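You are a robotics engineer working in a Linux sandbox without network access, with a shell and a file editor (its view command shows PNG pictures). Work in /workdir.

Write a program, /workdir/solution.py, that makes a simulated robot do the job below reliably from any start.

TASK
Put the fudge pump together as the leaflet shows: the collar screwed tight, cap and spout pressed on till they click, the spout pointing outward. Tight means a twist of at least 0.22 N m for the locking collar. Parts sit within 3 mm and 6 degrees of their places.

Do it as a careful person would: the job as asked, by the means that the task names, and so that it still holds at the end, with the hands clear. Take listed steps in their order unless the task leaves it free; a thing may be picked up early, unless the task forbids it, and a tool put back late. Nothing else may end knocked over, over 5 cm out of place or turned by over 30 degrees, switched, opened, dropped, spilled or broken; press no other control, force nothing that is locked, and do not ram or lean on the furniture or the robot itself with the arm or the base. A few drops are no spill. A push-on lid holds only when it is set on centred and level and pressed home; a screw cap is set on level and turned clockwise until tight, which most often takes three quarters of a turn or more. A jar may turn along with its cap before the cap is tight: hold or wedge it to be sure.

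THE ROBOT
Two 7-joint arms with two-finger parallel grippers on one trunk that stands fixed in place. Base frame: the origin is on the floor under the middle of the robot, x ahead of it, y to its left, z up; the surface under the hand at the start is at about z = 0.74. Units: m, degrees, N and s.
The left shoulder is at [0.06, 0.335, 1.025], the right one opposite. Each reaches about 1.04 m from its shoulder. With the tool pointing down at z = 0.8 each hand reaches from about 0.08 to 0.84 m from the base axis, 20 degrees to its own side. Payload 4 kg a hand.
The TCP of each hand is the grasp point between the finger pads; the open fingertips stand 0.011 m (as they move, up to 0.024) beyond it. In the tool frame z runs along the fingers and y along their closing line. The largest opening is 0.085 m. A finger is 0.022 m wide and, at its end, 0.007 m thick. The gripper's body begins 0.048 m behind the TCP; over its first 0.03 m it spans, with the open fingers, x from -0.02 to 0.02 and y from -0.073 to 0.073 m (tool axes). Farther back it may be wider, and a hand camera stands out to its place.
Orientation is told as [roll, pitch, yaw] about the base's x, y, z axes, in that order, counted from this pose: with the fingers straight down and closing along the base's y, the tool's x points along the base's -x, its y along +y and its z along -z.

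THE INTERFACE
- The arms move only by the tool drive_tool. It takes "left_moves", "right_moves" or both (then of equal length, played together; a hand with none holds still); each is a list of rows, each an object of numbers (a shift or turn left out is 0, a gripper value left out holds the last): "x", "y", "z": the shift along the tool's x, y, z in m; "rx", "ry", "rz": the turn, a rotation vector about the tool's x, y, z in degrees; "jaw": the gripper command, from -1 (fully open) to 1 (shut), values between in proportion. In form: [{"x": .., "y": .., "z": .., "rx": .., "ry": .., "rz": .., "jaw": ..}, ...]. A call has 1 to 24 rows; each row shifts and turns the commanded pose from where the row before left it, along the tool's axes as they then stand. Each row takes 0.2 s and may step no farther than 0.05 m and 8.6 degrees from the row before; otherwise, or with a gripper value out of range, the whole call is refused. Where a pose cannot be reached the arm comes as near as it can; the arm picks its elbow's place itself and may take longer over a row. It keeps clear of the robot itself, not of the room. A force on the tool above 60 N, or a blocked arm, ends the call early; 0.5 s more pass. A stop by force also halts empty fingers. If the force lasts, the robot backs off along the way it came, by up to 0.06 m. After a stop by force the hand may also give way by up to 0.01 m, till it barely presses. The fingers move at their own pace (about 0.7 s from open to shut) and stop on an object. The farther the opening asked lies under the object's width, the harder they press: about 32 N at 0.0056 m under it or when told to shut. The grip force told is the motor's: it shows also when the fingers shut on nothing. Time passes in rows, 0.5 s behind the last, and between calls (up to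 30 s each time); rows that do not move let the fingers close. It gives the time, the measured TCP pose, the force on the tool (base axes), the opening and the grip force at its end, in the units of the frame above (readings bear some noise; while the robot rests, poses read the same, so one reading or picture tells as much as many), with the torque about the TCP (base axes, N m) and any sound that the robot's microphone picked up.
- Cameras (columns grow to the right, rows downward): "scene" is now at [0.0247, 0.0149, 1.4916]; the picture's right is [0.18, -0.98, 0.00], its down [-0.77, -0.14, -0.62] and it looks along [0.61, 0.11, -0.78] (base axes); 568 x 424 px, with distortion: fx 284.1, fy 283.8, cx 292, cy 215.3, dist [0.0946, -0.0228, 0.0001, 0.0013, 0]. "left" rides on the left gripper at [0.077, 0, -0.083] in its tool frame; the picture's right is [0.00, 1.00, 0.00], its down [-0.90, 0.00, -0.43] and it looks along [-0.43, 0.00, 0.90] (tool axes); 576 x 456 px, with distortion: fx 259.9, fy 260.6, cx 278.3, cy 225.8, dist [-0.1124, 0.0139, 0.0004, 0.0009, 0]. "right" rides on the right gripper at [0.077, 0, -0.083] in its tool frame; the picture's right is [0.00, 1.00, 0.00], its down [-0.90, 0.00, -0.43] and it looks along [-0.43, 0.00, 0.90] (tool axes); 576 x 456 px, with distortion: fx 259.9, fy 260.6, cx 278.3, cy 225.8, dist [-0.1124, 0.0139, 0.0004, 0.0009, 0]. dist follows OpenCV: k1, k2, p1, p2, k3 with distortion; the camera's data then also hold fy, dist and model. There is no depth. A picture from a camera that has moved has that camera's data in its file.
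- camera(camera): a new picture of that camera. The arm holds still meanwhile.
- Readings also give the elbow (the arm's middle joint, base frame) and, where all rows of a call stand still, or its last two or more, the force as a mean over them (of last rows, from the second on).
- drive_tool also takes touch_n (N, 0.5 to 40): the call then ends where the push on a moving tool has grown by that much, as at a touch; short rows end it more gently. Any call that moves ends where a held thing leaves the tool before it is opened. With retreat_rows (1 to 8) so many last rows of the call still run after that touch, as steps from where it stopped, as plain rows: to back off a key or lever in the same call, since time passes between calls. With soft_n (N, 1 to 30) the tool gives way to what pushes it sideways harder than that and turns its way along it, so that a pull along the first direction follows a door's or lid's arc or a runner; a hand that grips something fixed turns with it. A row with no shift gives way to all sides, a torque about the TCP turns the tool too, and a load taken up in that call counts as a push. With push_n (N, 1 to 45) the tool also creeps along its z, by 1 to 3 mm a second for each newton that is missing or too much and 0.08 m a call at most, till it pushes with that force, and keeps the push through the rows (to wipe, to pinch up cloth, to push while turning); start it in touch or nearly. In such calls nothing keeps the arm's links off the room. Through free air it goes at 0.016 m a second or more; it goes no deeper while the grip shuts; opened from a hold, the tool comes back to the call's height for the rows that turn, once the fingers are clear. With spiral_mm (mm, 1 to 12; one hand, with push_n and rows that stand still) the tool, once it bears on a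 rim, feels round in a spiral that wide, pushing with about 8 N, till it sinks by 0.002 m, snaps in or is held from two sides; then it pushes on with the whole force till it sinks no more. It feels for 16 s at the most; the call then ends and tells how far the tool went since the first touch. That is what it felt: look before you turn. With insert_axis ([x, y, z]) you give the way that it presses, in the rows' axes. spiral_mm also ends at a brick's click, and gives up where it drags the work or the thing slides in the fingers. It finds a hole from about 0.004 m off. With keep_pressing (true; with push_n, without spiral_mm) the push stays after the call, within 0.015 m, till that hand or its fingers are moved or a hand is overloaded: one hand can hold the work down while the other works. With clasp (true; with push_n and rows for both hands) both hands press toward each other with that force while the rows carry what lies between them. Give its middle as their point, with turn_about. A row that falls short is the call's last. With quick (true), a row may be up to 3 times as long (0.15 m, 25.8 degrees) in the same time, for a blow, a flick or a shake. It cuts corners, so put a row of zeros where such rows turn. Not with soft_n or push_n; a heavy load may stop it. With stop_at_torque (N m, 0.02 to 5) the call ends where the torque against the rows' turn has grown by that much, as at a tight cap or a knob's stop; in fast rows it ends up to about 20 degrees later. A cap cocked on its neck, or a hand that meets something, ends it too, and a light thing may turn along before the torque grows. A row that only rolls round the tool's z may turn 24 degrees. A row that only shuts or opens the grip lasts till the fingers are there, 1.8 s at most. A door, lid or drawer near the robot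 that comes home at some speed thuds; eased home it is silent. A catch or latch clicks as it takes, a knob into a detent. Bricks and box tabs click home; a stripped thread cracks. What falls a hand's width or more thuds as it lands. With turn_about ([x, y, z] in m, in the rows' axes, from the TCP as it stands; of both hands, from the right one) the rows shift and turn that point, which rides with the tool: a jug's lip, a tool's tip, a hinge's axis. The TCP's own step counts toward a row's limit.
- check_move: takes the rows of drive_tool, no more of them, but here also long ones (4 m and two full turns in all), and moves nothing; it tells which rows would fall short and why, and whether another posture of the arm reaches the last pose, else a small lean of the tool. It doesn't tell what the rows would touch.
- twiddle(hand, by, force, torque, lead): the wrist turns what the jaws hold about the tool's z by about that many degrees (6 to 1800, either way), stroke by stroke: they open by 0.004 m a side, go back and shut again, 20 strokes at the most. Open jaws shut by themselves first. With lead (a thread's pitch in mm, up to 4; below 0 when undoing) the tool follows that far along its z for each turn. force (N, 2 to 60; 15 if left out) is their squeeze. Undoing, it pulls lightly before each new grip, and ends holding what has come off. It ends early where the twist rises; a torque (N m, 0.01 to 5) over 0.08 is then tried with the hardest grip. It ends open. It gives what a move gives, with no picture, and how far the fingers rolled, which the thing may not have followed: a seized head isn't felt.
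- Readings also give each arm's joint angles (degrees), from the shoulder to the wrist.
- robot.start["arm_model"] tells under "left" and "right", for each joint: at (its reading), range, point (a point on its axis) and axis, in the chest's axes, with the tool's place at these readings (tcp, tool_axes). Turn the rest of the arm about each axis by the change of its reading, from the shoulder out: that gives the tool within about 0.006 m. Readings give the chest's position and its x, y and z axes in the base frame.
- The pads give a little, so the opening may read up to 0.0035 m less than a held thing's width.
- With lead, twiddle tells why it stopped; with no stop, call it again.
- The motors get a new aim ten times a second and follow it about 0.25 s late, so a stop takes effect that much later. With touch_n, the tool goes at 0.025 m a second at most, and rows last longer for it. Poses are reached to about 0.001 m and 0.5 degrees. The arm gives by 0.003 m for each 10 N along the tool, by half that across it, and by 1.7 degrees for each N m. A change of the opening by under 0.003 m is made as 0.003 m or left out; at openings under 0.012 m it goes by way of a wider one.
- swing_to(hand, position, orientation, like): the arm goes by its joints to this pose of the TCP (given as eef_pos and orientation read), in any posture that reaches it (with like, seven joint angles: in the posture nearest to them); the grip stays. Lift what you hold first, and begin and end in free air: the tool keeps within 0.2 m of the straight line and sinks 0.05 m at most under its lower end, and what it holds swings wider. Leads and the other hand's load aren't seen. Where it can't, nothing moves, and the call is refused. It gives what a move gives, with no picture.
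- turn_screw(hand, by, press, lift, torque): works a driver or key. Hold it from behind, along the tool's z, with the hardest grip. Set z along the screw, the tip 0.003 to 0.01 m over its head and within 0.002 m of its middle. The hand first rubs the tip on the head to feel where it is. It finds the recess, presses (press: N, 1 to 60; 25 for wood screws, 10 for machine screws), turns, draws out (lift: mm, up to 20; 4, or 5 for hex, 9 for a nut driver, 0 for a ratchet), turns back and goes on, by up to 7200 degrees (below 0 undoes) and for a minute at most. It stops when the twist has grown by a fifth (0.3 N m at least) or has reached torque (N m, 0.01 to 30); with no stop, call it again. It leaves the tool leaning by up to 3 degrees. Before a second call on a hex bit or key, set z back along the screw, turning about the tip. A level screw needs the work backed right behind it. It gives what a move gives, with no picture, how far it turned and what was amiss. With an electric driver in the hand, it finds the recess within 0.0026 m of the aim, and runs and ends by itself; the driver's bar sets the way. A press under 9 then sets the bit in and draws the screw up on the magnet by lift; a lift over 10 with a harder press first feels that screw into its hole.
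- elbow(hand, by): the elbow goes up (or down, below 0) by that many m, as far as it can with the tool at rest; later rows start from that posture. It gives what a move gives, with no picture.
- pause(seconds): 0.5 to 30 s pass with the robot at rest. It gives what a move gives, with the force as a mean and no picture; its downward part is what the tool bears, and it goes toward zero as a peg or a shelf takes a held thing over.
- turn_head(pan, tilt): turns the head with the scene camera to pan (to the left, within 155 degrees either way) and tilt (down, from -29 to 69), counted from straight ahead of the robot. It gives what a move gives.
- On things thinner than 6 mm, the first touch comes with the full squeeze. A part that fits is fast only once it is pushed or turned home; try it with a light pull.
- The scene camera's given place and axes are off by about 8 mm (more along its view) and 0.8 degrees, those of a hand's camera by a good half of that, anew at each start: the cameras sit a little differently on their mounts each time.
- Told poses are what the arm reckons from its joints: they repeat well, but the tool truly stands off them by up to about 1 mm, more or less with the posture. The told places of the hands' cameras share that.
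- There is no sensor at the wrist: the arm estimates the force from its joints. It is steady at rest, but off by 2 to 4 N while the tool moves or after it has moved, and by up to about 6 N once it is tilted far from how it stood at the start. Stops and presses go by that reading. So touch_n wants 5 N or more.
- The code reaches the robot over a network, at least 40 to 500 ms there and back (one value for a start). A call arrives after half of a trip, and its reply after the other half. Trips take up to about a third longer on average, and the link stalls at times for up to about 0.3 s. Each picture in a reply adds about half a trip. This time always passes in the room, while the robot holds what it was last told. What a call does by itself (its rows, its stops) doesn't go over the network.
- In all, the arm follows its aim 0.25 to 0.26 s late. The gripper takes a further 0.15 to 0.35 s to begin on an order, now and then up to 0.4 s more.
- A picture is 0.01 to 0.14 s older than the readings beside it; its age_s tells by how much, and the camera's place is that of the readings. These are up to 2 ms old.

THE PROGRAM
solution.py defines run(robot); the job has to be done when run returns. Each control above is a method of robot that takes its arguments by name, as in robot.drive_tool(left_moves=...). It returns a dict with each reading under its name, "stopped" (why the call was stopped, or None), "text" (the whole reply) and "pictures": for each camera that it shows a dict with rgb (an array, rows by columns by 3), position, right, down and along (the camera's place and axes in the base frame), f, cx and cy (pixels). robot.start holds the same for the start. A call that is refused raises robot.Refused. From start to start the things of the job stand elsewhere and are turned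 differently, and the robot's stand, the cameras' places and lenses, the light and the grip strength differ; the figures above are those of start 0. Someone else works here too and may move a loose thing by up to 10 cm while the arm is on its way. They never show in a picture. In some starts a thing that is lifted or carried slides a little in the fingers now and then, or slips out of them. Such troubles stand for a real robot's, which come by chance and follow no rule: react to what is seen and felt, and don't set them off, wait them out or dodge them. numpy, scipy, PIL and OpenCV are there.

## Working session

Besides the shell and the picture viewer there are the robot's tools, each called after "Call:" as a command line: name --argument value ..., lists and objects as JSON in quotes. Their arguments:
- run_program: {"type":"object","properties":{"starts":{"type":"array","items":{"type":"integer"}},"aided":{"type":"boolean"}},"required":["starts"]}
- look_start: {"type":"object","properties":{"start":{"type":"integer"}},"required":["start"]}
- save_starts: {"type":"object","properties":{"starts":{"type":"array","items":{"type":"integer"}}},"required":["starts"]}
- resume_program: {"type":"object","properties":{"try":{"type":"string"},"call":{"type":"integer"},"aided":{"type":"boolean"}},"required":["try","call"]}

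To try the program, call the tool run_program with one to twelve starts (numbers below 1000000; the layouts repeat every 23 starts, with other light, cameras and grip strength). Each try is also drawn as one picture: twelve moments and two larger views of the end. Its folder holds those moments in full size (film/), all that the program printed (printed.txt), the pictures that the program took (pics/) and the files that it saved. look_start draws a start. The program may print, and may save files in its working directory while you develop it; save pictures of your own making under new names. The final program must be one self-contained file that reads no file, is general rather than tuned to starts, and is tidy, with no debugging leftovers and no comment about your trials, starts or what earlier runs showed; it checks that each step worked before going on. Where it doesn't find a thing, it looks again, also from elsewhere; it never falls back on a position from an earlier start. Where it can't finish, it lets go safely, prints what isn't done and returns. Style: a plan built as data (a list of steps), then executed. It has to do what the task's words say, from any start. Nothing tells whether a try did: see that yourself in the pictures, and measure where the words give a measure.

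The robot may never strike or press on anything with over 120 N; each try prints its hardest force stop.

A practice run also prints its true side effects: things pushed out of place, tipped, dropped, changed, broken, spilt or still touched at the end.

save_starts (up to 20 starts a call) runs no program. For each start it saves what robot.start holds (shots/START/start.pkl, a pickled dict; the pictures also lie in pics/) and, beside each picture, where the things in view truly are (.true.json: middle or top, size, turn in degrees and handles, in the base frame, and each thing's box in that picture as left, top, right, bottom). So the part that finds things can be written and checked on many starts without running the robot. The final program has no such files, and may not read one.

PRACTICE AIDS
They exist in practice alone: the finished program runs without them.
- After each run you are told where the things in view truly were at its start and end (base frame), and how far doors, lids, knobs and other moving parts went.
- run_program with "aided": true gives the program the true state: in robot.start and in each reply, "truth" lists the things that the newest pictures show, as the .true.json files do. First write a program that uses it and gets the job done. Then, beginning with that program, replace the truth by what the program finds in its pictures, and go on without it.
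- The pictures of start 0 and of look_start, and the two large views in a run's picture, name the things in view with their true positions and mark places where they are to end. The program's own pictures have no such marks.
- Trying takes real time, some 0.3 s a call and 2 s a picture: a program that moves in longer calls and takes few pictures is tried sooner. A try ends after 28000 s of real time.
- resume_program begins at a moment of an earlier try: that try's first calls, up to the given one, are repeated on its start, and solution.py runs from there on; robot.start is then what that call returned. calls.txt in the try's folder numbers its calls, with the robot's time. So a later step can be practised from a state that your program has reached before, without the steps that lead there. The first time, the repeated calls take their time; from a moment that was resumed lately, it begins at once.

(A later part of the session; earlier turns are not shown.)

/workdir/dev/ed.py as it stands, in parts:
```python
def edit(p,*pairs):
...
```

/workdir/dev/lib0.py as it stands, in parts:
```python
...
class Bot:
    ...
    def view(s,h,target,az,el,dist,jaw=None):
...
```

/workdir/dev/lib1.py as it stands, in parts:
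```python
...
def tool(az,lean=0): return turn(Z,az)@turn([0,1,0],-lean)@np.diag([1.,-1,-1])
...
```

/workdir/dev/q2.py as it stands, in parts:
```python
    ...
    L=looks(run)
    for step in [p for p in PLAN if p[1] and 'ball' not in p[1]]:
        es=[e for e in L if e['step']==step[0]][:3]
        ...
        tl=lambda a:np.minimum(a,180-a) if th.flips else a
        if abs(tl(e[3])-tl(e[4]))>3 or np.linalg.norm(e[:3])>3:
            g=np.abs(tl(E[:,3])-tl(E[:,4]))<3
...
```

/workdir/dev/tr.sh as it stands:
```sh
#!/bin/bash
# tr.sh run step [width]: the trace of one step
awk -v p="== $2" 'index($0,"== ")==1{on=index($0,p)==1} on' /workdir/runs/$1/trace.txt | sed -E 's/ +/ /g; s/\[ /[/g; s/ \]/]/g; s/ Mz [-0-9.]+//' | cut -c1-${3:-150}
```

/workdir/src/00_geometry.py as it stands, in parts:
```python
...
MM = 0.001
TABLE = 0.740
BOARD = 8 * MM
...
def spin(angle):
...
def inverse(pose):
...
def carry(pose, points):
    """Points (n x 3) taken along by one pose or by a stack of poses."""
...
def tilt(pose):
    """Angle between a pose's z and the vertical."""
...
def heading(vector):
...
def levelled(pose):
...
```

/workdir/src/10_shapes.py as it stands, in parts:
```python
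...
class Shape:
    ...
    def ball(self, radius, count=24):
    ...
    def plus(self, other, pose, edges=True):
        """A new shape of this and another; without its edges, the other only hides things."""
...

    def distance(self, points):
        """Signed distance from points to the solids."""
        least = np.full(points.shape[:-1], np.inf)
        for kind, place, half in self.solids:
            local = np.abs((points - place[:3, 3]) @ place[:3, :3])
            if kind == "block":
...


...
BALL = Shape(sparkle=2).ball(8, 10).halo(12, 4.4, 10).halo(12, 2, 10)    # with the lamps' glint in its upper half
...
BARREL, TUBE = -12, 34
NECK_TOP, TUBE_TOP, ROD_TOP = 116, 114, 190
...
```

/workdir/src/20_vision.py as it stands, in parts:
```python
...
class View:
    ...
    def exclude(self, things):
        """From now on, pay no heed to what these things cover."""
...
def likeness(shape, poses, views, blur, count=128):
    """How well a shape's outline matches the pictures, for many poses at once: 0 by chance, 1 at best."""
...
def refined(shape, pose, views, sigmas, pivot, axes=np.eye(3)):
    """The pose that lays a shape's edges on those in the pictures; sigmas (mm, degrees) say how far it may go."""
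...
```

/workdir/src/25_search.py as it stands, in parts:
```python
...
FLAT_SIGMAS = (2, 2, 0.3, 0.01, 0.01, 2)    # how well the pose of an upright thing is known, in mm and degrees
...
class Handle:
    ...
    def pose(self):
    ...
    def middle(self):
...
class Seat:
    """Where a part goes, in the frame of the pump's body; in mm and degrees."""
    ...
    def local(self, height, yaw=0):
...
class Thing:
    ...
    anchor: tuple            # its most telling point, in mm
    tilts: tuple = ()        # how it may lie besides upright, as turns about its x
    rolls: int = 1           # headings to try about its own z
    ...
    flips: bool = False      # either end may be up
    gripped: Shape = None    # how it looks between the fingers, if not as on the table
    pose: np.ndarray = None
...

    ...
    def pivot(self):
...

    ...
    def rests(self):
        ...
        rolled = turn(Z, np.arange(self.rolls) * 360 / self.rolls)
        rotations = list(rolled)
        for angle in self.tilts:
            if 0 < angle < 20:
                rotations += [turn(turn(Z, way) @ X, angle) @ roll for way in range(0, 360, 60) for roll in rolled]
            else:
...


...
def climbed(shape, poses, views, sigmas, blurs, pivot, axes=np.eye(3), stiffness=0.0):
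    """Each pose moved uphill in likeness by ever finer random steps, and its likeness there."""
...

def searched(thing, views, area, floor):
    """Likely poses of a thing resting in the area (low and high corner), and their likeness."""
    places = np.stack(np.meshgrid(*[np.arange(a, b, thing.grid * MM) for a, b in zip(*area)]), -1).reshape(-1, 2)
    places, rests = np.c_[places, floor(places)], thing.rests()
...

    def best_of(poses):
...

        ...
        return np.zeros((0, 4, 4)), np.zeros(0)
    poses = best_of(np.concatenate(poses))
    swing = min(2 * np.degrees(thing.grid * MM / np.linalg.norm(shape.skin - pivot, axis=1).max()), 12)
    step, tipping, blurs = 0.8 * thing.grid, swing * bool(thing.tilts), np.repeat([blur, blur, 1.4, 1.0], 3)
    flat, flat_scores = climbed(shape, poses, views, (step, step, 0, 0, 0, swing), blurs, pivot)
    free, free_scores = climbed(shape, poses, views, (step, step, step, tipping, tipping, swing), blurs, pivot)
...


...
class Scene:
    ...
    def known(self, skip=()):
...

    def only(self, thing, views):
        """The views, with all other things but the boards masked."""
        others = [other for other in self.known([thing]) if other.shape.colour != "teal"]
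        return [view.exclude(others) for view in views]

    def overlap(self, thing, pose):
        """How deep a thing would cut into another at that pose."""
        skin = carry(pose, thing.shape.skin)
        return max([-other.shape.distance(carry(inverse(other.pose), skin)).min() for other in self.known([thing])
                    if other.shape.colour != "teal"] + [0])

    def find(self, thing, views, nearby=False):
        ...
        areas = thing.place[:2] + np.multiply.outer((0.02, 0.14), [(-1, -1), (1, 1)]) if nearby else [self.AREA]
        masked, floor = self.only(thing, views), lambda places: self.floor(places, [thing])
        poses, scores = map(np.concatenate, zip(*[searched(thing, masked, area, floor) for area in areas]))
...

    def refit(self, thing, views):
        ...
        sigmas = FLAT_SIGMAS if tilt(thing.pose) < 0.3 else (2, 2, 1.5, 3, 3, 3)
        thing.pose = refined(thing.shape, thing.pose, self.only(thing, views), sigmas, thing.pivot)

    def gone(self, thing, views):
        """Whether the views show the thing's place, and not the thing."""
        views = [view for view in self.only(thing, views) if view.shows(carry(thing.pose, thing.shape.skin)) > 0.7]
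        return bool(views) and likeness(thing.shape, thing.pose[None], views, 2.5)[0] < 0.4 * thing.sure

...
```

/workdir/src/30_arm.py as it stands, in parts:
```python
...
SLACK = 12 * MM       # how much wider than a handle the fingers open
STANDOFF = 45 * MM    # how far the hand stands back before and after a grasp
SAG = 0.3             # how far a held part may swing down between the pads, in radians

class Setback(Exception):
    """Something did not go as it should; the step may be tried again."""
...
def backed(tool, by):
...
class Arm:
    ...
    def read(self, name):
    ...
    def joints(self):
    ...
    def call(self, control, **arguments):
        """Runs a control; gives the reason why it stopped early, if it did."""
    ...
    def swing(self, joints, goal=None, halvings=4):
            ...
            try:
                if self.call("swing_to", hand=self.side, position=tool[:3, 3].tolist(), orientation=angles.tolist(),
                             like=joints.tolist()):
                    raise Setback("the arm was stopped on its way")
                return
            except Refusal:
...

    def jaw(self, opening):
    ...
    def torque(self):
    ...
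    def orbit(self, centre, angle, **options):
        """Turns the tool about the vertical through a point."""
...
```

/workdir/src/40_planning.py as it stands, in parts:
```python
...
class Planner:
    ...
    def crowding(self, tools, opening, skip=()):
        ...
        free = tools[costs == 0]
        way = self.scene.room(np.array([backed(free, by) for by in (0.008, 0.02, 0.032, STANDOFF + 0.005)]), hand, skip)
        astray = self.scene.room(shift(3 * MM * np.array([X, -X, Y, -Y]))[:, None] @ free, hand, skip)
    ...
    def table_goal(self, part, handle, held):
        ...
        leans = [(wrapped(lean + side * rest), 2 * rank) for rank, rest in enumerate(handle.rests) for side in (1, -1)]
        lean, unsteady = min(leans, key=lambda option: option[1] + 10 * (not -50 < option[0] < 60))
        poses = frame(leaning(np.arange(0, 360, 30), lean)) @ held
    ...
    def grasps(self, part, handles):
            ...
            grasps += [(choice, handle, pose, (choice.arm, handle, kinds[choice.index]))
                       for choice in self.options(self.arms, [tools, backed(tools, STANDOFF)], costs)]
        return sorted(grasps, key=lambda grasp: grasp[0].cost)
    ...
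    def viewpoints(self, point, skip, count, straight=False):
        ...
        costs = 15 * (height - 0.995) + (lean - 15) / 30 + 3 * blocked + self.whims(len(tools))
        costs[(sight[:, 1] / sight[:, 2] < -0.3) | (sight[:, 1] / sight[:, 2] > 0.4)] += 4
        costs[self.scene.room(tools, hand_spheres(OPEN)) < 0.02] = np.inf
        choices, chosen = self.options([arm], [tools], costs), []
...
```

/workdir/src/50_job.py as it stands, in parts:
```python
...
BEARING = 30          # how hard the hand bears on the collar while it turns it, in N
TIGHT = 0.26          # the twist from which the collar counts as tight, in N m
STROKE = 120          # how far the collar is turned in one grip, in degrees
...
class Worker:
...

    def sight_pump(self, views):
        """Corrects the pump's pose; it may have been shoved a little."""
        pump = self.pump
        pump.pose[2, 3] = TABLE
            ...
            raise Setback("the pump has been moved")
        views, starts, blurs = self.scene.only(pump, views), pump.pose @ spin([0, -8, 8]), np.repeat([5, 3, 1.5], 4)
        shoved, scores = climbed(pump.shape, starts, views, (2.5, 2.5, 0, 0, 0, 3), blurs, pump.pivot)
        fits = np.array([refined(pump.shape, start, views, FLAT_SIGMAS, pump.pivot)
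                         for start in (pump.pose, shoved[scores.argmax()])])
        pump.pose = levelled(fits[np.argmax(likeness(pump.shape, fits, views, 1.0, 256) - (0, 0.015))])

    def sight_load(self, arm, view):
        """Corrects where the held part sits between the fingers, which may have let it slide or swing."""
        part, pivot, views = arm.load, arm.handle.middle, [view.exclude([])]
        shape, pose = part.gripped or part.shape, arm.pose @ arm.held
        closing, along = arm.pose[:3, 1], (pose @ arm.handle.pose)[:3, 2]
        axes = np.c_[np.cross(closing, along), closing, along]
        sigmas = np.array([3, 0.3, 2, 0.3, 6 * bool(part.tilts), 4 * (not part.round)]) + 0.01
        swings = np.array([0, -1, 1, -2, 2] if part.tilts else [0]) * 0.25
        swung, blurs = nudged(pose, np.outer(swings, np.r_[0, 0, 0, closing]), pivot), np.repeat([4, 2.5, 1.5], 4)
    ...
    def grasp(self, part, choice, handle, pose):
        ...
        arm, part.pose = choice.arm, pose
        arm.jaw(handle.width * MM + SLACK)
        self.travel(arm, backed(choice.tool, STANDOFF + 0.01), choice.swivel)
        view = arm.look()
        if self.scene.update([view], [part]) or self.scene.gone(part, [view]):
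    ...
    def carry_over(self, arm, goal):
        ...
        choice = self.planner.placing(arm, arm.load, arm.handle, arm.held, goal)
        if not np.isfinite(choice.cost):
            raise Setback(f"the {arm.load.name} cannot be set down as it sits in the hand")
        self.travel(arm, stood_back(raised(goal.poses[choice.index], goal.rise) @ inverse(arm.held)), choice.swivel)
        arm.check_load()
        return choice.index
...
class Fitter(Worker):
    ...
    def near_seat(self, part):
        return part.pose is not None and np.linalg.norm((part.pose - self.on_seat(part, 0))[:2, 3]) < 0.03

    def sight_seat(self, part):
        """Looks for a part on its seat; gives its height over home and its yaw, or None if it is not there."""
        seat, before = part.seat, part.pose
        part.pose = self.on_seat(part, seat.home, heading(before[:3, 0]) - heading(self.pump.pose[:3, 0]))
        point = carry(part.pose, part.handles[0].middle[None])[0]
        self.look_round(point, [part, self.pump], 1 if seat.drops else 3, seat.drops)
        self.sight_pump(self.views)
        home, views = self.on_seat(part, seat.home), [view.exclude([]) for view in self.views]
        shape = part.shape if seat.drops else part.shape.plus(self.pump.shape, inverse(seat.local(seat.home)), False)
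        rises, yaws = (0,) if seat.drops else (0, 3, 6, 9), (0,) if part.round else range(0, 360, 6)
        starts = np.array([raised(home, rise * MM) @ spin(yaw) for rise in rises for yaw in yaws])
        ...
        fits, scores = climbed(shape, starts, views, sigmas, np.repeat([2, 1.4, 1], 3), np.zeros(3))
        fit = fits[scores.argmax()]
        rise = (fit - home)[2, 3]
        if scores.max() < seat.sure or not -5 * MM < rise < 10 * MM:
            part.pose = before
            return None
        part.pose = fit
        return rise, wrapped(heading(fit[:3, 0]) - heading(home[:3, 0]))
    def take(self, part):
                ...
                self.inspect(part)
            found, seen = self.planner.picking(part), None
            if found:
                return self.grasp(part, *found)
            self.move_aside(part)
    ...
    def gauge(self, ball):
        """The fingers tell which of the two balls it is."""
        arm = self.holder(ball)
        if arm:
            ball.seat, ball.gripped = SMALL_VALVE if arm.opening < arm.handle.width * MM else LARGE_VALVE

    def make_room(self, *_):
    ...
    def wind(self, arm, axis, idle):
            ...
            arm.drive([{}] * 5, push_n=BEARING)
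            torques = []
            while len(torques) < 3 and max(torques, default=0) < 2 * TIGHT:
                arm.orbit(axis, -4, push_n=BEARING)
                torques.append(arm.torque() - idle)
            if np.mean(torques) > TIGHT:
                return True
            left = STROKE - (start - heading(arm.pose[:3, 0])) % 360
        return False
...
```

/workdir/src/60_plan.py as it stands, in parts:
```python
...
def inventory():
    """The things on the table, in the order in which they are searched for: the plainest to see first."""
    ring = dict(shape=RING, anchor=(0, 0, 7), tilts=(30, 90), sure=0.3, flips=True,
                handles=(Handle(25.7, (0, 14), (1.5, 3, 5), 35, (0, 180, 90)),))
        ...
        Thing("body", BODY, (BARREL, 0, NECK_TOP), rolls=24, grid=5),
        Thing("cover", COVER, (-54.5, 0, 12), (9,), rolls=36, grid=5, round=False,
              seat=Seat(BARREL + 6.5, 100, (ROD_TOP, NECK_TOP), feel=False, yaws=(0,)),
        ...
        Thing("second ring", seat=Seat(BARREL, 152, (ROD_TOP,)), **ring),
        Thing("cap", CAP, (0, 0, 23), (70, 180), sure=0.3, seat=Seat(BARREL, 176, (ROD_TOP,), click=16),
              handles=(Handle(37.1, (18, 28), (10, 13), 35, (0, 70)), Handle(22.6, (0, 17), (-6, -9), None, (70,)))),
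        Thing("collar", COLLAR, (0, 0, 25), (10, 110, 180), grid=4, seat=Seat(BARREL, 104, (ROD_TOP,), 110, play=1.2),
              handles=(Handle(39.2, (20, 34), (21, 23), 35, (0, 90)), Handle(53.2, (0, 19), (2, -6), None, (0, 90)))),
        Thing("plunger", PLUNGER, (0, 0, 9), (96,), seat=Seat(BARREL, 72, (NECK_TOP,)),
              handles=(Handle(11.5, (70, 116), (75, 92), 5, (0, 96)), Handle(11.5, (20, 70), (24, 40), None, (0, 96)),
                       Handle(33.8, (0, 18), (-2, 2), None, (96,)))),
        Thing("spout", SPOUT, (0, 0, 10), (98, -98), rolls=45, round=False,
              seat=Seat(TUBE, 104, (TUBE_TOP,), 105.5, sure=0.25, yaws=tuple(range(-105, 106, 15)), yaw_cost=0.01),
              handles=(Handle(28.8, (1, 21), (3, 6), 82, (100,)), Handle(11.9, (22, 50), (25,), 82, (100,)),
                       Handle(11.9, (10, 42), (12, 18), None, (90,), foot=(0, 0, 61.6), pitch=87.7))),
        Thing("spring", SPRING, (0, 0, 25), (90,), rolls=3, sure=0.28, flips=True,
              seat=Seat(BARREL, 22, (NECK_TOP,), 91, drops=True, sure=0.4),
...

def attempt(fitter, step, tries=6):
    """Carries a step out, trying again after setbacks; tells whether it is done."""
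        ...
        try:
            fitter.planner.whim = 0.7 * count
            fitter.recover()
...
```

```bash
cd /workdir && cp -r src /tmp/src_before_029 && cat > /tmp/e1.py <<'EOF'
exec(open('/workdir/dev/ed.py').read())
# tightness
edit('50_job.py',
('TIGHT = 0.26          # the twist from which the collar counts as tight, in N m','TIGHT = 0.5           # the rise in the torque reading from which the collar counts as tight, in N m'),
('''            torques = []
            while len(torques) < 3 and max(torques, default=0) < 2 * TIGHT:
                arm.orbit(axis, -4, push_n=BEARING)
                torques.append(arm.torque() - idle)
            if np.mean(torques) > TIGHT:
                return True
''','''            slack = min(idle, arm.torque())
            for _ in range(4):
                arm.orbit(axis, -4, push_n=BEARING)
                if arm.torque() - slack > TIGHT:
                    return True
'''),
# pump with a keyed part
('''    def sight_pump(self, views):
        """Corrects the pump's pose; it may have been shoved a little."""
''','''    def sight_pump(self, views, *keyed):
        """Corrects the pump's pose, helped by parts that sit on it in one way only; it may have been shoved."""
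'''),
('''        views, starts, blurs = self.scene.only(pump, views), pump.pose @ spin([0, -8, 8]), np.repeat([5, 3, 1.5], 4)
        shoved, scores = climbed(pump.shape, starts, views, (2.5, 2.5, 0, 0, 0, 3), blurs, pump.pivot)
        fits = np.array([refined(pump.shape, start, views, FLAT_SIGMAS, pump.pivot)
                         for start in (pump.pose, shoved[scores.argmax()])])
        pump.pose = levelled(fits[np.argmax(likeness(pump.shape, fits, views, 1.0, 256) - (0, 0.015))])
''','''        shape, views, blurs = pump.shape, self.scene.only(views, pump, *keyed), np.repeat([5, 3, 1.5], 4)
        for part in keyed:
            shape = shape.plus(part.shape, part.seat.local(part.seat.home))
        shoved, scores = climbed(shape, pump.pose @ spin([0, -8, 8]), views, (2.5, 2.5, 0, 0, 0, 3), blurs, pump.pivot)
        fits = np.array([refined(shape, start, views, FLAT_SIGMAS, pump.pivot)
                         for start in (pump.pose, shoved[scores.argmax()])])
        pump.pose = levelled(fits[np.argmax(likeness(shape, fits, views, 1.0, 256) - (0, 0.015))])
'''),
('''        part, pivot, views = arm.load, arm.handle.middle, [view.exclude([])]
''','''        part, pivot, views = arm.load, arm.handle.middle, [view.exclude([])]
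        if part.wiry:
            return
'''),
('''        if not np.isfinite(choice.cost):
            raise Setback(f"the {arm.load.name} cannot be set down as it sits in the hand")
''','''        if not np.isfinite(choice.cost):
            arm.misses += 1
            raise Setback(f"the {arm.load.name} cannot be set down as it sits in the hand")
'''),
('''        return part.pose is not None and np.linalg.norm((part.pose - self.on_seat(part, 0))[:2, 3]) < 0.03
''','''        """Whether a part was last known to be at its seat."""
        seated = carry(self.on_seat(part, 0), part.pivot[None])[0]
        places = part.vain if part.pose is None else [part.place]
        return any(np.linalg.norm((place - seated)[:2]) < 0.03 for place in places)
'''),
('''        seat, before = part.seat, part.pose
        part.pose = self.on_seat(part, seat.home, heading(before[:3, 0]) - heading(self.pump.pose[:3, 0]))
        point = carry(part.pose, part.handles[0].middle[None])[0]
        self.look_round(point, [part, self.pump], 1 if seat.drops else 3, seat.drops)
        self.sight_pump(self.views)
''','''        seat, before = part.seat, part.pose
        yaw = 0 if before is None else heading(before[:3, 0]) - heading(self.pump.pose[:3, 0])
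        part.pose = self.on_seat(part, seat.home, yaw)
        point = carry(part.pose, part.handles[0].middle[None])[0]
        self.look_round(point, [part, self.pump], 1 if seat.drops else 3, seat.drops)
        stood = self.pump.pose
        self.sight_pump(self.views, *[part] * (len(seat.yaws) == 1))
'''),
('''        fit = fits[scores.argmax()]
        rise = (fit - home)[2, 3]
        if scores.max() < seat.sure or not -5 * MM < rise < 10 * MM:
            part.pose = before
            return None
''','''        fit = fits[np.argmax(scores - 6 * np.abs((fits - home)[:, 2, 3]))]
        rise = (fit - home)[2, 3]
        if scores.max() < seat.sure or not -5 * MM < rise < 10 * MM:
            part.pose, self.pump.pose = before, stood
            return None
'''),
('''            found, seen = self.planner.picking(part), None
            if found:
''','''            found, seen = not (part.wiry and tilt(part.pose) > 30) and self.planner.picking(part), None
            if found:
'''),
('''        """The fingers tell which of the two balls it is."""
        arm = self.holder(ball)
        if arm:
            ball.seat, ball.gripped = SMALL_VALVE if arm.opening < arm.handle.width * MM else LARGE_VALVE
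''','''        """The fingers tell which of the two balls it is, and so which the other is."""
        arm = self.holder(ball)
        for other in self.scene.things:
            if arm and other.shape is BALL:
                small = (arm.opening < arm.handle.width * MM) == (other is ball)
                other.seat, other.gripped = SMALL_VALVE if small else LARGE_VALVE
'''),
('''        arm.jaw(handle.width * MM + SLACK)
        self.travel(arm, backed(choice.tool, STANDOFF + 0.01), choice.swivel)
''','''        arm.jaw(handle.width * MM + SLACK)
        self.travel(arm, backed(choice.tool, OUTLOOK), choice.swivel)
'''),
)
edit('30_arm.py',
('''STANDOFF = 45 * MM    # how far the hand stands back before and after a grasp
''','''STANDOFF = 45 * MM    # how far the hand draws back from a part
OUTLOOK = 55 * MM     # from how far back it has a last look at a part that it comes to take
'''),
('''                if self.call("swing_to", hand=self.side, position=tool[:3, 3].tolist(), orientation=angles.tolist(),
                             like=joints.tolist()):
                    raise Setback("the arm was stopped on its way")
''','''                stop = self.call("swing_to", hand=self.side, position=tool[:3, 3].tolist(),
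                                 orientation=angles.tolist(), like=joints.tolist())
                if stop:
                    raise Setback(f"the arm was stopped on its way: {stop}")
'''))
edit('40_planning.py',
('[tools, backed(tools, STANDOFF)], costs)]','[tools, backed(tools, OUTLOOK)], costs)]'),
('(0.008, 0.02, 0.032, STANDOFF + 0.005)','(0.008, 0.02, 0.035, OUTLOOK)'),
('not -50 < option[0] < 60','not -50 < option[0] < 65'),
('''        costs[(sight[:, 1] / sight[:, 2] < -0.3) | (sight[:, 1] / sight[:, 2] > 0.4)] += 4
''','''        across, down = sight[:, :2].T / sight[:, 2]
        costs[(np.abs(across) > 0.55) | (down < -0.3) | (down > 0.4)] += 4
'''))
edit('25_search.py',
('''    gripped: Shape = None ''','''    wiry: bool = False       # it is too fine to be made out between the fingers, so it is only fitted from upright
    gripped: Shape = None '''),
('''    def only(self, thing, views):
        """The views, with all other things but the boards masked."""
        others = [other for other in self.known([thing]) if other.shape.colour != "teal"]
''','''    def only(self, views, *things):
        """The views, with all other things but the boards masked."""
        others = [other for other in self.known(things) if other.shape.colour != "teal"]
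'''),
('self.only(thing, views), lambda','self.only(views, thing), lambda'),
('thing.pose, self.only(thing, views), sigmas','thing.pose, self.only(views, thing), sigmas'),
('for view in self.only(thing, views) if','for view in self.only(views, thing) if'),
)
edit('60_plan.py',('rolls=3, sure=0.28, flips=True,','rolls=3, sure=0.28, flips=True, wiry=True,'),
('def attempt(fitter, step, tries=6):','def attempt(fitter, step, tries=10):'),
('fitter.planner.whim = 0.7 * count','fitter.planner.whim = 0.7 * min(count, 5)'))
EOF
python /tmp/e1.py && grep -n "only(" dev/*.py | cut -c1-120; cat dev/build.py dev/lint.py dev/s2.py
```

```text
dev/q1.py:4:    th=S.pump; masked=S.only(th,views); old=th.pose
dev/q2.py:16:        area=th.place[:2]+np.multiply.outer((0.02,0.14),[(-1,-1),(1,1)]); M=S.only(th,V)
dev/s3.py:9:    ps,sc=searched(th,S.only(th,V),S.AREA,lambda p:S.floor(p,[th])); sc=sc-[60*max(S.overlap(th,p)-1.5*MM,0)
dev/sp1.py:25:        masked=S.only(sp,V[:3]); P,sc=searched(sp,masked,sp.place[:2]+np.outer((-1,1),(.02,.02)),lambda p:
import glob,sys,pickle,numpy as np
# build.py [final] | [STOP=..] [TRIES=..] [RESUME=run:step-prefix]
s='\n\n\n'.join(open(f).read().strip('\n') for f in sorted(glob.glob('/workdir/src/*.py')))+'\n'
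o=dict(a.split('=',1) for a in sys.argv[1:] if '=' in a)
def stream(f):
    with open(f,'rb') as h:
        while True:
            try: yield pickle.load(h)
            except EOFError: return
if 'final' not in sys.argv:
    R=None
    if 'RESUME' in o:
        run,pre=o['RESUME'].split(':'); R=[x for x in stream(f'/workdir/runs/{run}/states.pkl') if x['step'].startswith(pre)][0]
        R['poses']={k:None if v is None else v.tolist() for k,v in R['poses'].items()}; R['mounts']=[m.tolist() for m in R['mounts']]; print('resume at call',R['n'])
    s+=open('/workdir/dev/devtail.py').read()+f"\nSTOP={o.get('STOP','')!r}\nTRIES={o.get('TRIES',6)}\nRESUME={R!r}\n"
open('/workdir/solution.py','w').write(s); compile(s,'solution.py','exec'); print(s.count('\n'),'lines')
import ast,re,collections
s=open('/workdir/solution.py').read(); t=ast.parse(s)
words=collections.Counter()
for n in ast.walk(t):
    if isinstance(n,ast.Name) and isinstance(n.ctx,ast.Load): words[n.id]+=1
    if isinstance(n,ast.Attribute) and isinstance(n.ctx,ast.Load): words[n.attr]+=1
    if isinstance(n,ast.Constant) and isinstance(n.value,str): words[n.value]+=1
for n in ast.walk(t):
    if isinstance(n,(ast.FunctionDef,ast.ClassDef)) and not words[n.name] and not n.name.startswith('__'): print('unused def',n.name)
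    if isinstance(n,ast.Name) and isinstance(n.ctx,ast.Store) and not words[n.id] and n.id!='_': print('unused name',n.id,n.lineno)
    if isinstance(n,ast.Attribute) and isinstance(n.ctx,ast.Store) and not words[n.attr]: print('unused attr',n.attr,n.lineno)
    if isinstance(n,ast.alias) and not words[n.asname or n.name]: print('unused import',n.name)
    if isinstance(n,ast.FunctionDef):
        loads={m.id for m in ast.walk(n) if isinstance(m,ast.Name) and isinstance(m.ctx,ast.Load)}
        for a in n.args.args:
            if a.arg not in loads and a.arg not in('self','_'): print('unused arg',n.name,a.arg)
        for m in ast.walk(n):
            if isinstance(m,ast.Name) and isinstance(m.ctx,ast.Store) and m.id not in loads and m.id!='_': print('unused local',n.name,m.id)
import builtins
defined={n.name for n in ast.walk(t) if isinstance(n,(ast.FunctionDef,ast.ClassDef))}|{n.id for n in ast.walk(t) if isinstance(n,ast.Name) and isinstance(n.ctx,ast.Store)}|{n.arg for n in ast.walk(t) if isinstance(n,ast.arg)}|{(n.asname or n.name) for n in ast.walk(t) if isinstance(n,ast.alias)}|set(dir(builtins))|{n.name for n in ast.walk(t) if isinstance(n,ast.ExceptHandler)}
print('undefined',{n.id for n in ast.walk(t) if isinstance(n,ast.Name)}-defined)
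print('long',[i+1 for i,l in enumerate(s.split('\n')) if len(l)>120])
exec(open('/workdir/dev/load.py').read())
import os
os.makedirs('/workdir/dev/poses',exist_ok=True)
for run in sys.argv[1:]:
    L=looks(run); V,M=surveyviews(L); S=Scene(inventory()); T=alltruth(L); out=[]
    for th in S.things:
        ok=S.find(th,V); e=err(th,T)
        if not ok: out.append(f'{th.name} MISSING')
        elif e is not None and (np.abs(e[:3]).max()>2 or abs(e[3]-e[4])>3 and 'ball' not in th.name): out.append(f'{th.name} {e.round(1)}')
    print(run,rss(),'; '.join(out),flush=True)
    pickle.dump(dict(poses={t.name:t.pose for t in S.things},truth=T,mounts=M),open(f'/workdir/dev/poses/{int(run.split("start")[1])%23}.pkl','wb'))
    del V,L
```

```bash
cd /workdir && dev/tr.sh 028_start1031 "press the spout" 170 | grep -v " swing\| picture" | head -150
```

```text
== press the spout on, pointing outward 954
 searched spout 3v 0.04 score 0.34 err [1.1 1.3 1.4] tilt 98.0/101 yaw 0.0 0.4s
 searched spout 3v 0.28 score 0.35 err [52.3 94.7 26.4] tilt 2.4/101 yaw -136.0 1.0s
 refit spout err [50.9 94.2 26.1] tilt 2.4/101 yaw -132.7 
 searched spout 3v 0.04 score 0.19 err [53.2 101.1 16.3] tilt 18.3/101 yaw -147.4 0.4s
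 searched spout 3v 0.28 score 0.37 err [1. 0. -0.1] tilt 103.0/101 yaw 0.4 1.2s
 refit spout err [0.6 0.1 -0.3] tilt 102.1/101 yaw 0.4 
 searched spout 3v 0.04 score 0.34 err [1.6 1.2 1.4] tilt 98.0/101 yaw 0.6 0.4s
 searched spout 3v 0.28 score 0.35 err [52.6 94.5 24.8] tilt 2.4/101 yaw -136.3 1.0s
 refit spout err [50.8 94. 25.1] tilt 2.2/101 yaw -132.4 
 searched spout 3v 0.04 score 0.17 err [28.2 70.4 6.9] tilt 99.6/101 yaw 45.8 0.4s
 searched spout 3v 0.28 score 0.38 err [1.1 0.1 -0.2] tilt 102.5/101 yaw 0.3 1.2s
 refit spout err [0.8 -0. -0.1] tilt 102.2/101 yaw 0.3 
 SETBACK the spout is not to be seen
 searched spout 3v 0.04 score 0.37 err [22.9 18.2 24.] tilt 0.0/101 yaw -86.4 0.5s
 searched spout 3v 0.28 score 0.37 err [22.9 18.3 24.] tilt 0.0/101 yaw -86.6 1.2s
 refit spout err [23.1 17.8 24.] tilt 0.0/101 yaw -85.9 
 picking spout aside=False right cost 4.0 swivel 0 w 28.8 lean 45 bearing 48 4.5s
 1024 t1504 r drive 1 jaw [688.2 -431.3 1009.5] F [-2.8 -0.3 -1.5] w 40.3 
 gone spout 
 SETBACK something has been moved
 1038 t1530 r drive 1 jaw [696.8 -358.1 894.7] F [-2.6 0.6 1.1] w 85.1 
 searched spout 3v 0.04 score 0.37 err [1.8 1.3 1.7] tilt 103.0/101 yaw -1.6 0.4s
 searched spout 3v 0.28 score 0.37 err [1.8 1.3 1.7] tilt 103.0/101 yaw -1.6 1.1s
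 refit spout err [0.8 0.3 0.5] tilt 100.9/101 yaw 0.4 
 picking spout aside=False right cost 1.4 swivel 0 w 28.8 lean 82 bearing 133 2.0s
 1052 t1554 r drive 1 jaw [693.7 -428.2 1010.2] F [-2.6 -0.4 -0.3] w 41.3 
 refit spout err [0.6 -0. 1.1] tilt 99.0/101 yaw 1.1 
 1059 t1567 r drive 2 {'touch_n': 10} [692.7 -349.5 790.4] F [-0.8 0.6 0.5] w 41.3 
 1061 t1569 r drive 1 {'touch_n': 10} [693. -350.2 790.9] F [-1.1 0.6 1.] w 41.3 
 1063 t1572 r drive 5 {'touch_n': 8} [697.8 -354.9 767.9] F [-2.1 0.4 1.7] w 41.3 
 1065 t1574 r drive 1 jaw [697.7 -355. 767.7] F [-2. 0.5 1.8] w 28.7 
 1067 t1577 r drive 3 [697.7 -354.5 797.4] F [-1.1 0.1 -0.3] w 28.7 
 SETBACK the arm was stopped on its way
 1075 t1593 r drive 1 jaw [668.5 -391.5 894.9] F [-2. 0.2 -0.6] w 85.1 
 searched spout 3v 0.04 score 0.00 None 0.0s
 searched spout 3v 0.28 score 0.40 err [0.9 0.9 0.2] tilt 101.6/106 yaw -2.4 1.0s
 refit spout err [1.2 0.4 1.1] tilt 99.9/106 yaw -1.8 
 searched spout 3v 0.04 score 0.40 err [3.5 0.7 -2.7] tilt 97.2/106 yaw 0.1 0.4s
 searched spout 3v 0.28 score 0.40 err [3.3 0.7 -2.3] tilt 97.2/106 yaw -0.1 1.3s
 refit spout err [2.1 0.4 -0.5] tilt 98.9/106 yaw -0.7 
 picking spout aside=False right cost 6.4 swivel 0 w 28.8 lean 90 bearing 10 2.1s
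 1106 t1643 r drive 1 jaw [676.8 -159.5 1009.9] F [-3.5 0.3 -1.1] w 41.3 
 SETBACK that place is out of reach
 1112 t1650 r drive 1 jaw [676.9 -160. 894.2] F [-2. -0.3 -0.8] w 84.8 
 searched spout 3v 0.04 score 0.38 err [2.5 0.2 -0.4] tilt 100.3/106 yaw 1.0 0.4s
 searched spout 3v 0.28 score 0.38 err [2.4 0.6 -0.7] tilt 101.5/106 yaw 1.1 1.3s
 refit spout err [2.1 -0. -0.7] tilt 100.2/106 yaw -0.1 
 picking spout aside=False NONE 2.3s
 picking spout aside=True right cost 4.2 swivel 0 w 11.9 lean 105 bearing -7 1.7s
 1125 t1670 r drive 1 jaw [597. -245. 957.9] F [-3.2 2.1 0.6] w 23.8 
 refit spout err [2.1 0.1 -0.8] tilt 100.3/106 yaw -0.1 
 1133 t1682 r drive 2 {'touch_n': 10} [765.9 -224.2 794.2] F [-2.1 -0.4 -0.1] w 23.8 
 1135 t1685 r drive 6 {'touch_n': 8} [768.3 -224.3 770.] F [-1.3 1.8 1.6] w 23.8 
 1137 t1687 r drive 1 jaw [768.1 -224.3 769.6] F [-1.3 1.7 1.8] w 11.9 
 1139 t1690 r drive 4 [767.5 -224.3 800.3] F [-1.5 1.4 -0.4] w 11.9 
 sight_load spout err [-0.8 0.2 -0.8] tilt 101.5/106 yaw -4.4 like 0.39 held [-37.7 0. 5.4] 106.4 
 1148 t1703 r drive 3 [468.9 -25.7 808.3] F [-3.2 1.6 0.8] w 11.9 
 1150 t1708 r drive 15 {'touch_n': 7} [469.1 -25.4 768.6] F [-4. -0.5 6.7] w 11.9 
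 1152 t1710 r drive 1 [469.2 -25.4 768.7] F [-3.6 -0.1 2.4] w 11.9 
 above 0.1 
 1154 t1712 r drive 1 jaw [469.2 -25.6 767.6] F [-3. 0.4 0.5] w 24.1 
 1156 t1714 r drive 5 [464.8 -22.8 812.7] F [-2.7 0.7 -0.3] w 24.1 
 1162 t1725 r drive 1 jaw [405.5 -45.6 895.] F [-3.2 -0.2 0.5] w 85.1 
 searched spout 3v 0.04 score 0.34 err [4.8 4.6 1.4] tilt 98.0/101 yaw 3.1 0.4s
 searched spout 3v 0.28 score 0.34 err [4.7 4.6 1.4] tilt 98.0/101 yaw 3.0 0.9s
 refit spout err [3.9 4.6 2.5] tilt 97.8/101 yaw 1.5 
 picking spout aside=False right cost 1.9 swivel 0 w 28.8 lean 82 bearing -26 1.5s
 1174 t1742 r drive 1 jaw [391. 33.9 929.8] F [-2.4 -2.1 -1.9] w 40.9 
 refit spout err [3.4 4.2 1.7] tilt 98.2/101 yaw 0.9 
 1181 t1751 r drive 2 {'touch_n': 10} [462.7 -16.4 790.8] F [-1.8 0.1 0.8] w 40.9 
 1183 t1753 r drive 1 {'touch_n': 10} [464. -17.5 789.7] F [-1.5 0.1 1.4] w 40.9 
 1185 t1755 r drive 1 {'touch_n': 10} [463.4 -16.1 790.9] F [-1.7 -0.2 2.4] w 40.9 
 1187 t1757 r drive 1 {'touch_n': 10} [463.9 -17. 790.1] F [-1.7 -0.4 1.5] w 40.9 
 1189 t1760 r drive 5 {'touch_n': 8} [456.9 -13.3 766.5] F [-2.3 -1.7 2.] w 40.9 
 1191 t1762 r drive 1 jaw [457.1 -13.2 767.] F [-2.3 -1.8 2.1] w 28.7 
 1193 t1764 r drive 3 [457.6 -13.1 796.7] F [-1.3 -0.4 -0.5] w 28.7 
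 sight_load spout err [0.2 -0.3 0.5] tilt 0.7/3 yaw -2.4 like 0.41 held [-18.2 0. 15.4] 82.4 
 1202 t1783 r drive 3 [658.2 -7.2 883.5] F [-6.4 -2.8 -1.5] w 28.7 
 sight_load spout err [-0.3 -0.9 -0.9] tilt 0.9/2 yaw -2.7 like 0.44 held [-18.5 0.1 15.] 83.3 
 1206 t1787 r drive 1 [656.3 -6.6 878.] F [-6.8 -3.5 -1.5] w 28.7 
 1208 t1789 r drive 1 [657.4 -6.6 878.] F [-7.6 -4.1 -1.3] w 28.7 
 1210 t1790 r drive 1 [656.4 -7.2 877.9] F [-8. -4. -1.] w 28.7 
 1212 t1792 r drive 1 [657.4 -6.2 877.8] F [-7.5 -3.8 -1.] w 28.7 
 1214 t1795 r drive 6 {'touch_n': 7} [657.5 -6.4 864.6] F [-7. -3.6 4.9] w 28.7 
 above -1.1 
 above -1.1 
 1216 t1797 r drive 1 [657.6 -6.3 865.] F [-6.8 -2.9 1.8] w 28.7 
 1218 t1800 r drive 1 [657.1 -6.4 867.6] F [-7. -2.7 -1.7] w 28.7 
 above 2.4 
 1220 t1802 r drive 1 jaw [657.2 -6.4 867.5] F [-7.3 -3. -1.] w 40.9 
 1222 t1805 r drive 5 [670.7 -49. 872.] F [-6.3 -3.5 -1.3] w 40.9 
 1228 t1820 r drive 1 jaw [642.5 -80.9 894.6] F [-1.5 1.1 0.6] w 85.1 
 sight_seat spout score 0.29 dz 1.2 yaw 107.4 err [-0. 0.7 -0.7] tilt 0.0/0 yaw 0.3 
 1241 t1835 r drive 1 jaw [607.6 59.4 1009.7] F [-2.1 -0.2 -1.6] w 24.1 
 1246 t1843 r drive 8 {'touch_n': 10} [661.7 4.5 914.6] F [-3.8 -1.9 0.5] w 24.1 
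 1248 t1846 r drive 1 jaw [663.3 0.7 915.1] F [-3.2 -5.5 1.7] w 15.2 
 SETBACK the fingers did not shut on the spout
 1251 t1850 r drive 1 jaw [663.1 1.1 915.2] F [-4.2 -0.3 1.] w 27.7 
 1253 t1852 r drive 5 [667.8 -13.3 955.2] F [-4. -2.7 -0.2] w 27.7 
 1259 t1861 r drive 1 jaw [572.9 40.4 894.5] F [-1.9 -1.5 1.2] w 85.1 
 sight_seat spout score 0.38 dz 0.9 yaw 87.2 err [-0.3 1.1 -1.] tilt 0.0/0 yaw -0.5 
 sight_seat spout score 0.49 dz 1.4 yaw 84.4 err [-0.3 1. -0.6] tilt 0.0/0 yaw -0.3 
 1284 t1890 r drive 1 jaw [623.7 -92.5 957.6] F [-2.9 -0.2 -2.1] w 24.1 
 1289 t1900 r drive 8 {'touch_n': 10} [687.7 2. 913.9] F [-4.1 -0.9 -1.2] w 24.1 
 1291 t1901 r drive 1 {'touch_n': 10} [688.4 2.5 913.9] F [-4.1 -0.7 -1.1] w 24.1 
 1293 t1904 r drive 1 jaw [688.7 2.3 914.8] F [-3.8 -0.5 -1.6] w 11.9 
 1295 t1908 r drive 13 [666.2 -26.3 915.7] F [-3.3 -3.4 -0.9] w 11.9 
 1297 t1911 r drive 1 jaw [667.1 -24.6 915.1] F [-2.2 -2. -1.4] w 23.8 
 1299 t1914 r drive 5 [649.5 -32.7 956.1] F [-2.4 -0.5 -0.7] w 23.8 
 1304 t1926 r drive 1 jaw [645.2 -80.9 929.4] F [-3.2 -1.3 0.4] w 85.1 
 sight_seat spout score 0.46 dz 0.8 yaw 21.7 err [-0.3 1.4 -1.5] tilt 0.0/0 yaw -0.1 
 1323 t1959 l drive 1 jaw [360. 469. 1019.8] F [-0.2 -0.3 1.6] w 24.4 
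 1334 t1982 l drive 8 {'touch_n': 10} [660.2 -0. 914.8] F [-0.8 -1. 0.1] w 24.4 
 1336 t1984 l drive 1 {'touch_n': 10} [660.2 -0.1 915.6] F [-0.4 -1. 0.5] w 24.4 
 1338 t1987 l drive 1 jaw [659.2 -0.6 915.8] F [-2.4 -1.4 1.2] w 11.9 
 1340 t1990 l drive 5 [656.3 -1.6 915.9] F [-2.7 -2.3 0.5] w 11.9 
 1342 t1995 l drive 23 {'touch_n': 30} [655.3 -2.2 913.1] F [-5.8 -0.4 2.8] w 11.9 stopped in row 20 (left): TOUCH snap 
 1344 t1998 l drive 1 jaw [655.1 -2. 913.] F [-0.7 0.4 0.1] w 24.1 
 1346 t2002 l drive 5 [658.6 -0.4 957.1] F [-0.6 0.7 0.] w 24.1 
 1353 t2013 l drive 1 jaw [576.8 -29.7 929.7] F [-0.4 0.4 0.7] w 85.1 
 sight_seat spout score 0.41 dz -0.6 yaw 4.8 err [-0.5 -1. -0.6] tilt 0.0/0 yaw 0.5 
```

```bash
cd /workdir && cat > /tmp/t1.py <<'EOF'
exec(open('/workdir/dev/load.py').read())
for k in range(23):
    d=pickle.load(open(f'/workdir/dev/poses/{k}.pkl','rb')); P=d['poses']; T=d['truth']
    out=[]
    for t in T:
        if 'ball' in t['name'] or 'spout' in t['name']:
            c=np.array(t['centre']); s=t['name'][:7]
            on=[(b[0],(carry(inverse(P[b]),c[None])[0]*1000).round().astype(int).tolist()) for b in('small board','large board') if np.abs(carry(inverse(P[b]),c[None])[0][:2]/(.125,.095)).max()<1]
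            out.append(f"{s} z{c[2]*1000-740:.0f} {'t%d'%t['tilt'] if 'spout' in t['name'] else ''} {on or ''}")
    print(k,' | '.join(out))
EOF
python /tmp/t1.py
```

```text
0 pump sp z11 t101  | large v z9   | small v z7  
1 small v z7   | pump sp z11 t101  | large v z9  
2 small v z7   | pump sp z21 t92 [('s', [-73, -3, 22])] | large v z17  [('s', [15, 23, 18])]
3 large v z17  [('s', [-36, -5, 17])] | pump sp z11 t101  | small v z7  
4 large v z9   | pump sp z16 t103  | small v z15  [('s', [43, 59, 16])]
5 pump sp z11 t101  | large v z9   | small v z7  [('s', [125, 28, 7])]
6 large v z17  [('s', [96, -48, 18])] | small v z15  [('s', [49, -43, 16])] | pump sp z19 t101 [('s', [67, 5, 20])]
7 large v z9   | pump sp z15 t100 [('s', [125, 64, 15])] | small v z15  [('s', [13, 20, 15])]
8 large v z9   | small v z7   | pump sp z14 t91 
9 small v z7   | pump sp z14 t103 [('s', [101, 78, 15])] | large v z9  
10 large v z9   | small v z7   | pump sp z16 t112 
11 large v z9   | pump sp z19 t101 [('s', [79, -19, 20])] | small v z7  [('s', [42, 91, 8])]
12 large v z9   | small v z7   | pump sp z22 t103 [('s', [29, 24, 23])]
13 large v z17  [('s', [78, -61, 18])] | pump sp z12 t87 [('s', [106, 82, 13])] | small v z7  
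14 large v z9   | small v z7   | pump sp z11 t101 
15 large v z9   | pump sp z11 t101  | small v z7  
16 small v z7   | pump sp z11 t101  | large v z17  [('s', [52, 19, 17])]
17 large v z9   | pump sp z12 t102  | small v z21  [('s', [-81, 35, 22])]
18 large v z9   | small v z15  [('s', [76, -2, 15])] | pump sp z11 t101 
19 small v z7   | pump sp z11 t101  | large v z9  
20 pump sp z15 t91 [('s', [-57, -88, 15])] | large v z17  [('s', [-110, 0, 17])] | small v z7  
21 large v z17  [('s', [44, 7, 18])] | small v z7   | pump sp z15 t110 
22 large v z9   | small v z7   | pump sp z11 t101 
```

```bash
cd /workdir && cat > /tmp/e2.py <<'EOF'
exec(open('/workdir/dev/ed.py').read())
edit('10_shapes.py',
('''    def distance(self, points):
        """Signed distance from points to the solids."""
        least = np.full(points.shape[:-1], np.inf)
        for kind, place, half in self.solids:
''','''    def distance(self, points, count=None):
        """Signed distance from points to the solids, or to the first so many of them."""
        least = np.full(points.shape[:-1], np.inf)
        for kind, place, half in self.solids[:count]:
'''))
edit('25_search.py',
('    tilts: tuple = ()        # how it may lie besides upright, as turns about its x','    tilts: tuple = (0,)      # how it may rest, as turns about its x'),
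('''        rotations = list(rolled)
        for angle in self.tilts:
            if 0 < angle < 20:
''','''        rotations = []
        for angle in self.tilts:
            if angle == 0:
                rotations += list(rolled)
            elif 0 < angle < 20:
'''),
('swing * bool(thing.tilts)','swing * any(thing.tilts)'),
('''        """How deep a thing would cut into another at that pose."""
        skin = carry(pose, thing.shape.skin)
        return max([-other.shape.distance(carry(inverse(other.pose), skin)).min() for other in self.known([thing])
                    if other.shape.colour != "teal"] + [0])
''','''        """How deep a thing would cut into another at that pose; the boards' studs fit into all but a ball."""
        skin, depths = np.maximum(carry(pose, thing.shape.skin), (-1, -1, TABLE + BOARD / 2)), [0]
        for other in self.known([thing]):
            solids = 1 if other.shape.colour == "teal" and thing.shape is not BALL else None
            depths.append(-other.shape.distance(carry(inverse(other.pose), skin), solids).min())
        return max(depths)
'''),
('''def searched(thing, views, area, floor):
    """Likely poses of a thing resting in the area (low and high corner), and their likeness."""
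''','''def searched(thing, views, area, floor):
    """Likely poses of a thing resting in the area (low and high corner) or as it last did, and their likeness."""
'''),
('''    poses = best_of(np.concatenate(poses))
''','''    poses = best_of(np.concatenate(poses))
    if thing.pose is not None and carry(thing.pose, shape.skin)[:, 2].min() > TABLE - 3 * MM:
        poses = np.r_[poses, thing.pose[None]]
'''))
edit('50_job.py',('6 * bool(part.tilts)','6 * any(part.tilts)'),('if part.tilts else [0]','if any(part.tilts) else [0]'))
edit('60_plan.py',('tilts=(30, 90)','tilts=(0, 30, 90)'),('(9,), rolls=36','(0, 9), rolls=36'),('(70, 180), sure','(0, 70, 180), sure'),
('(10, 110, 180), grid=4, seat=Seat(BARREL, 104, (ROD_TOP,), 110, play=1.2),','(0, 10, 110, 180), grid=4,\n              seat=Seat(BARREL, 104, (ROD_TOP,), 110, play=1.2),'),
('(0, 0, 9), (96,)','(0, 0, 9), (0, 96)'),('(98, -98)','(101, -101)'),('(0, 0, 25), (90,)','(0, 0, 25), (0, 90)'),
('yaws=tuple(range(-105, 106, 15)), yaw_cost=0.01','yaws=tuple(range(-90, 91, 15)), yaw_cost=0.015'))
EOF
python /tmp/e2.py && sed -i 's/S.only(th,V)/S.only(V,th)/; s/S.only(th,views)/S.only(views,th)/; s/S.only(sp,V\[:3\])/S.only(V[:3],sp)/' dev/q1.py dev/q2.py dev/s3.py dev/sp1.py && sed -i "s/if p\[1\] and 'ball' not in p\[1\]\]/if p[1]]/; s/if abs(tl(e\[3\])-tl(e\[4\]))>3 or/if 'ball' not in th.name and abs(tl(e[3])-tl(e[4]))>3 or/" dev/q2.py && time dev/par.sh dev/q2.py $(ls runs | grep -E '^0(21|24|28)_')
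```

```text
021_start23 second ball [-3.  -0.9 -1.2  0.   0. ] best 1.50 right 1.50
021_start23 spout [  1.1   0.7   0.9  95.8 101. ] best 0.44 right 0.44
021_start35 first ball [-2.1  4.  -1.2  0.   0. ] best 1.42 right 1.42
021_start35 second ball [2.8 2.2 0.7 0.  0. ] best 1.37 right 1.37
021_start39 first ball [3.2 2.  0.8 0.  0. ] best 1.36 right 1.36
021_start44 first ball [-2.3 -1.5 -1.2  0.   0. ] best 1.42 right 1.42
021_start45 second ball [2.9 1.7 0.8 0.  0. ] best 1.21 right 1.21
024_start51 second ball [7.7 6.1 0.8 0.  0. ] best 1.26 right 1.26
024_start51 spout [  3.5   2.2  -4.2 100.8 101. ] best 0.40 right 0.40
024_start52 second ring [ 0.5  0.4 -1.5 18.1 26. ] best 0.56 right 0.55
113
024_start55 spout [  1.1   1.1   0.1  98.2 103. ] best 0.43 right 0.43
024_start57 first ball [-3.7  1.   0.8  0.   0. ] best 1.60 right 1.60
024_start57 second ball [-3.3 -1.9 -1.2  0.   0. ] best 1.50 right 1.50
028_start1011 spout [  0.5   0.2   1.4  97.8 101. ] best 0.35 right 0.35
028_start1025 second ball [-3.1  0.4  0.8  0.   0. ] best 1.61 right 1.61
028_start1030 first ball [-3.1 -0.3 -1.2  0.   0. ] best 1.41 right 1.41
028_start1030 second ball [-2.7  1.6  0.8  0.   0. ] best 1.32 right 1.32
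028_start1031 spout [  5.    3.3  -0.3 102.4 101. ] best 0.34 right 0.34
028_start1049 first ball [-4.9 -1.3 -1.2  0.   0. ] best 1.48 right 1.48
028_start1049 first ring [-2.   3.1 -0.2  0.   0. ] best 0.73 right 0.73
028_start1049 second ring [-3.   0.8 -0.   0.   0. ] best 0.76 right 0.76
028_start1049 spout [ -1.5   2.6   1.8  98.9 101. ] best 0.36 right 0.36
028_start1051 second ball [2.8 2.  0.8 0.  0. ] best 0.93 right 0.93
028_start1051 second ring [ 0.3 -1.1 -1.3 17.2 27. ] best 0.66 right 0.63
028_start1051 spout [  1.3  -1.5  -2.1  97.8 101. ] best 0.36 right 0.36
109
real	2m14.520s
user	4m23.023s
sys	0m0.959s
```

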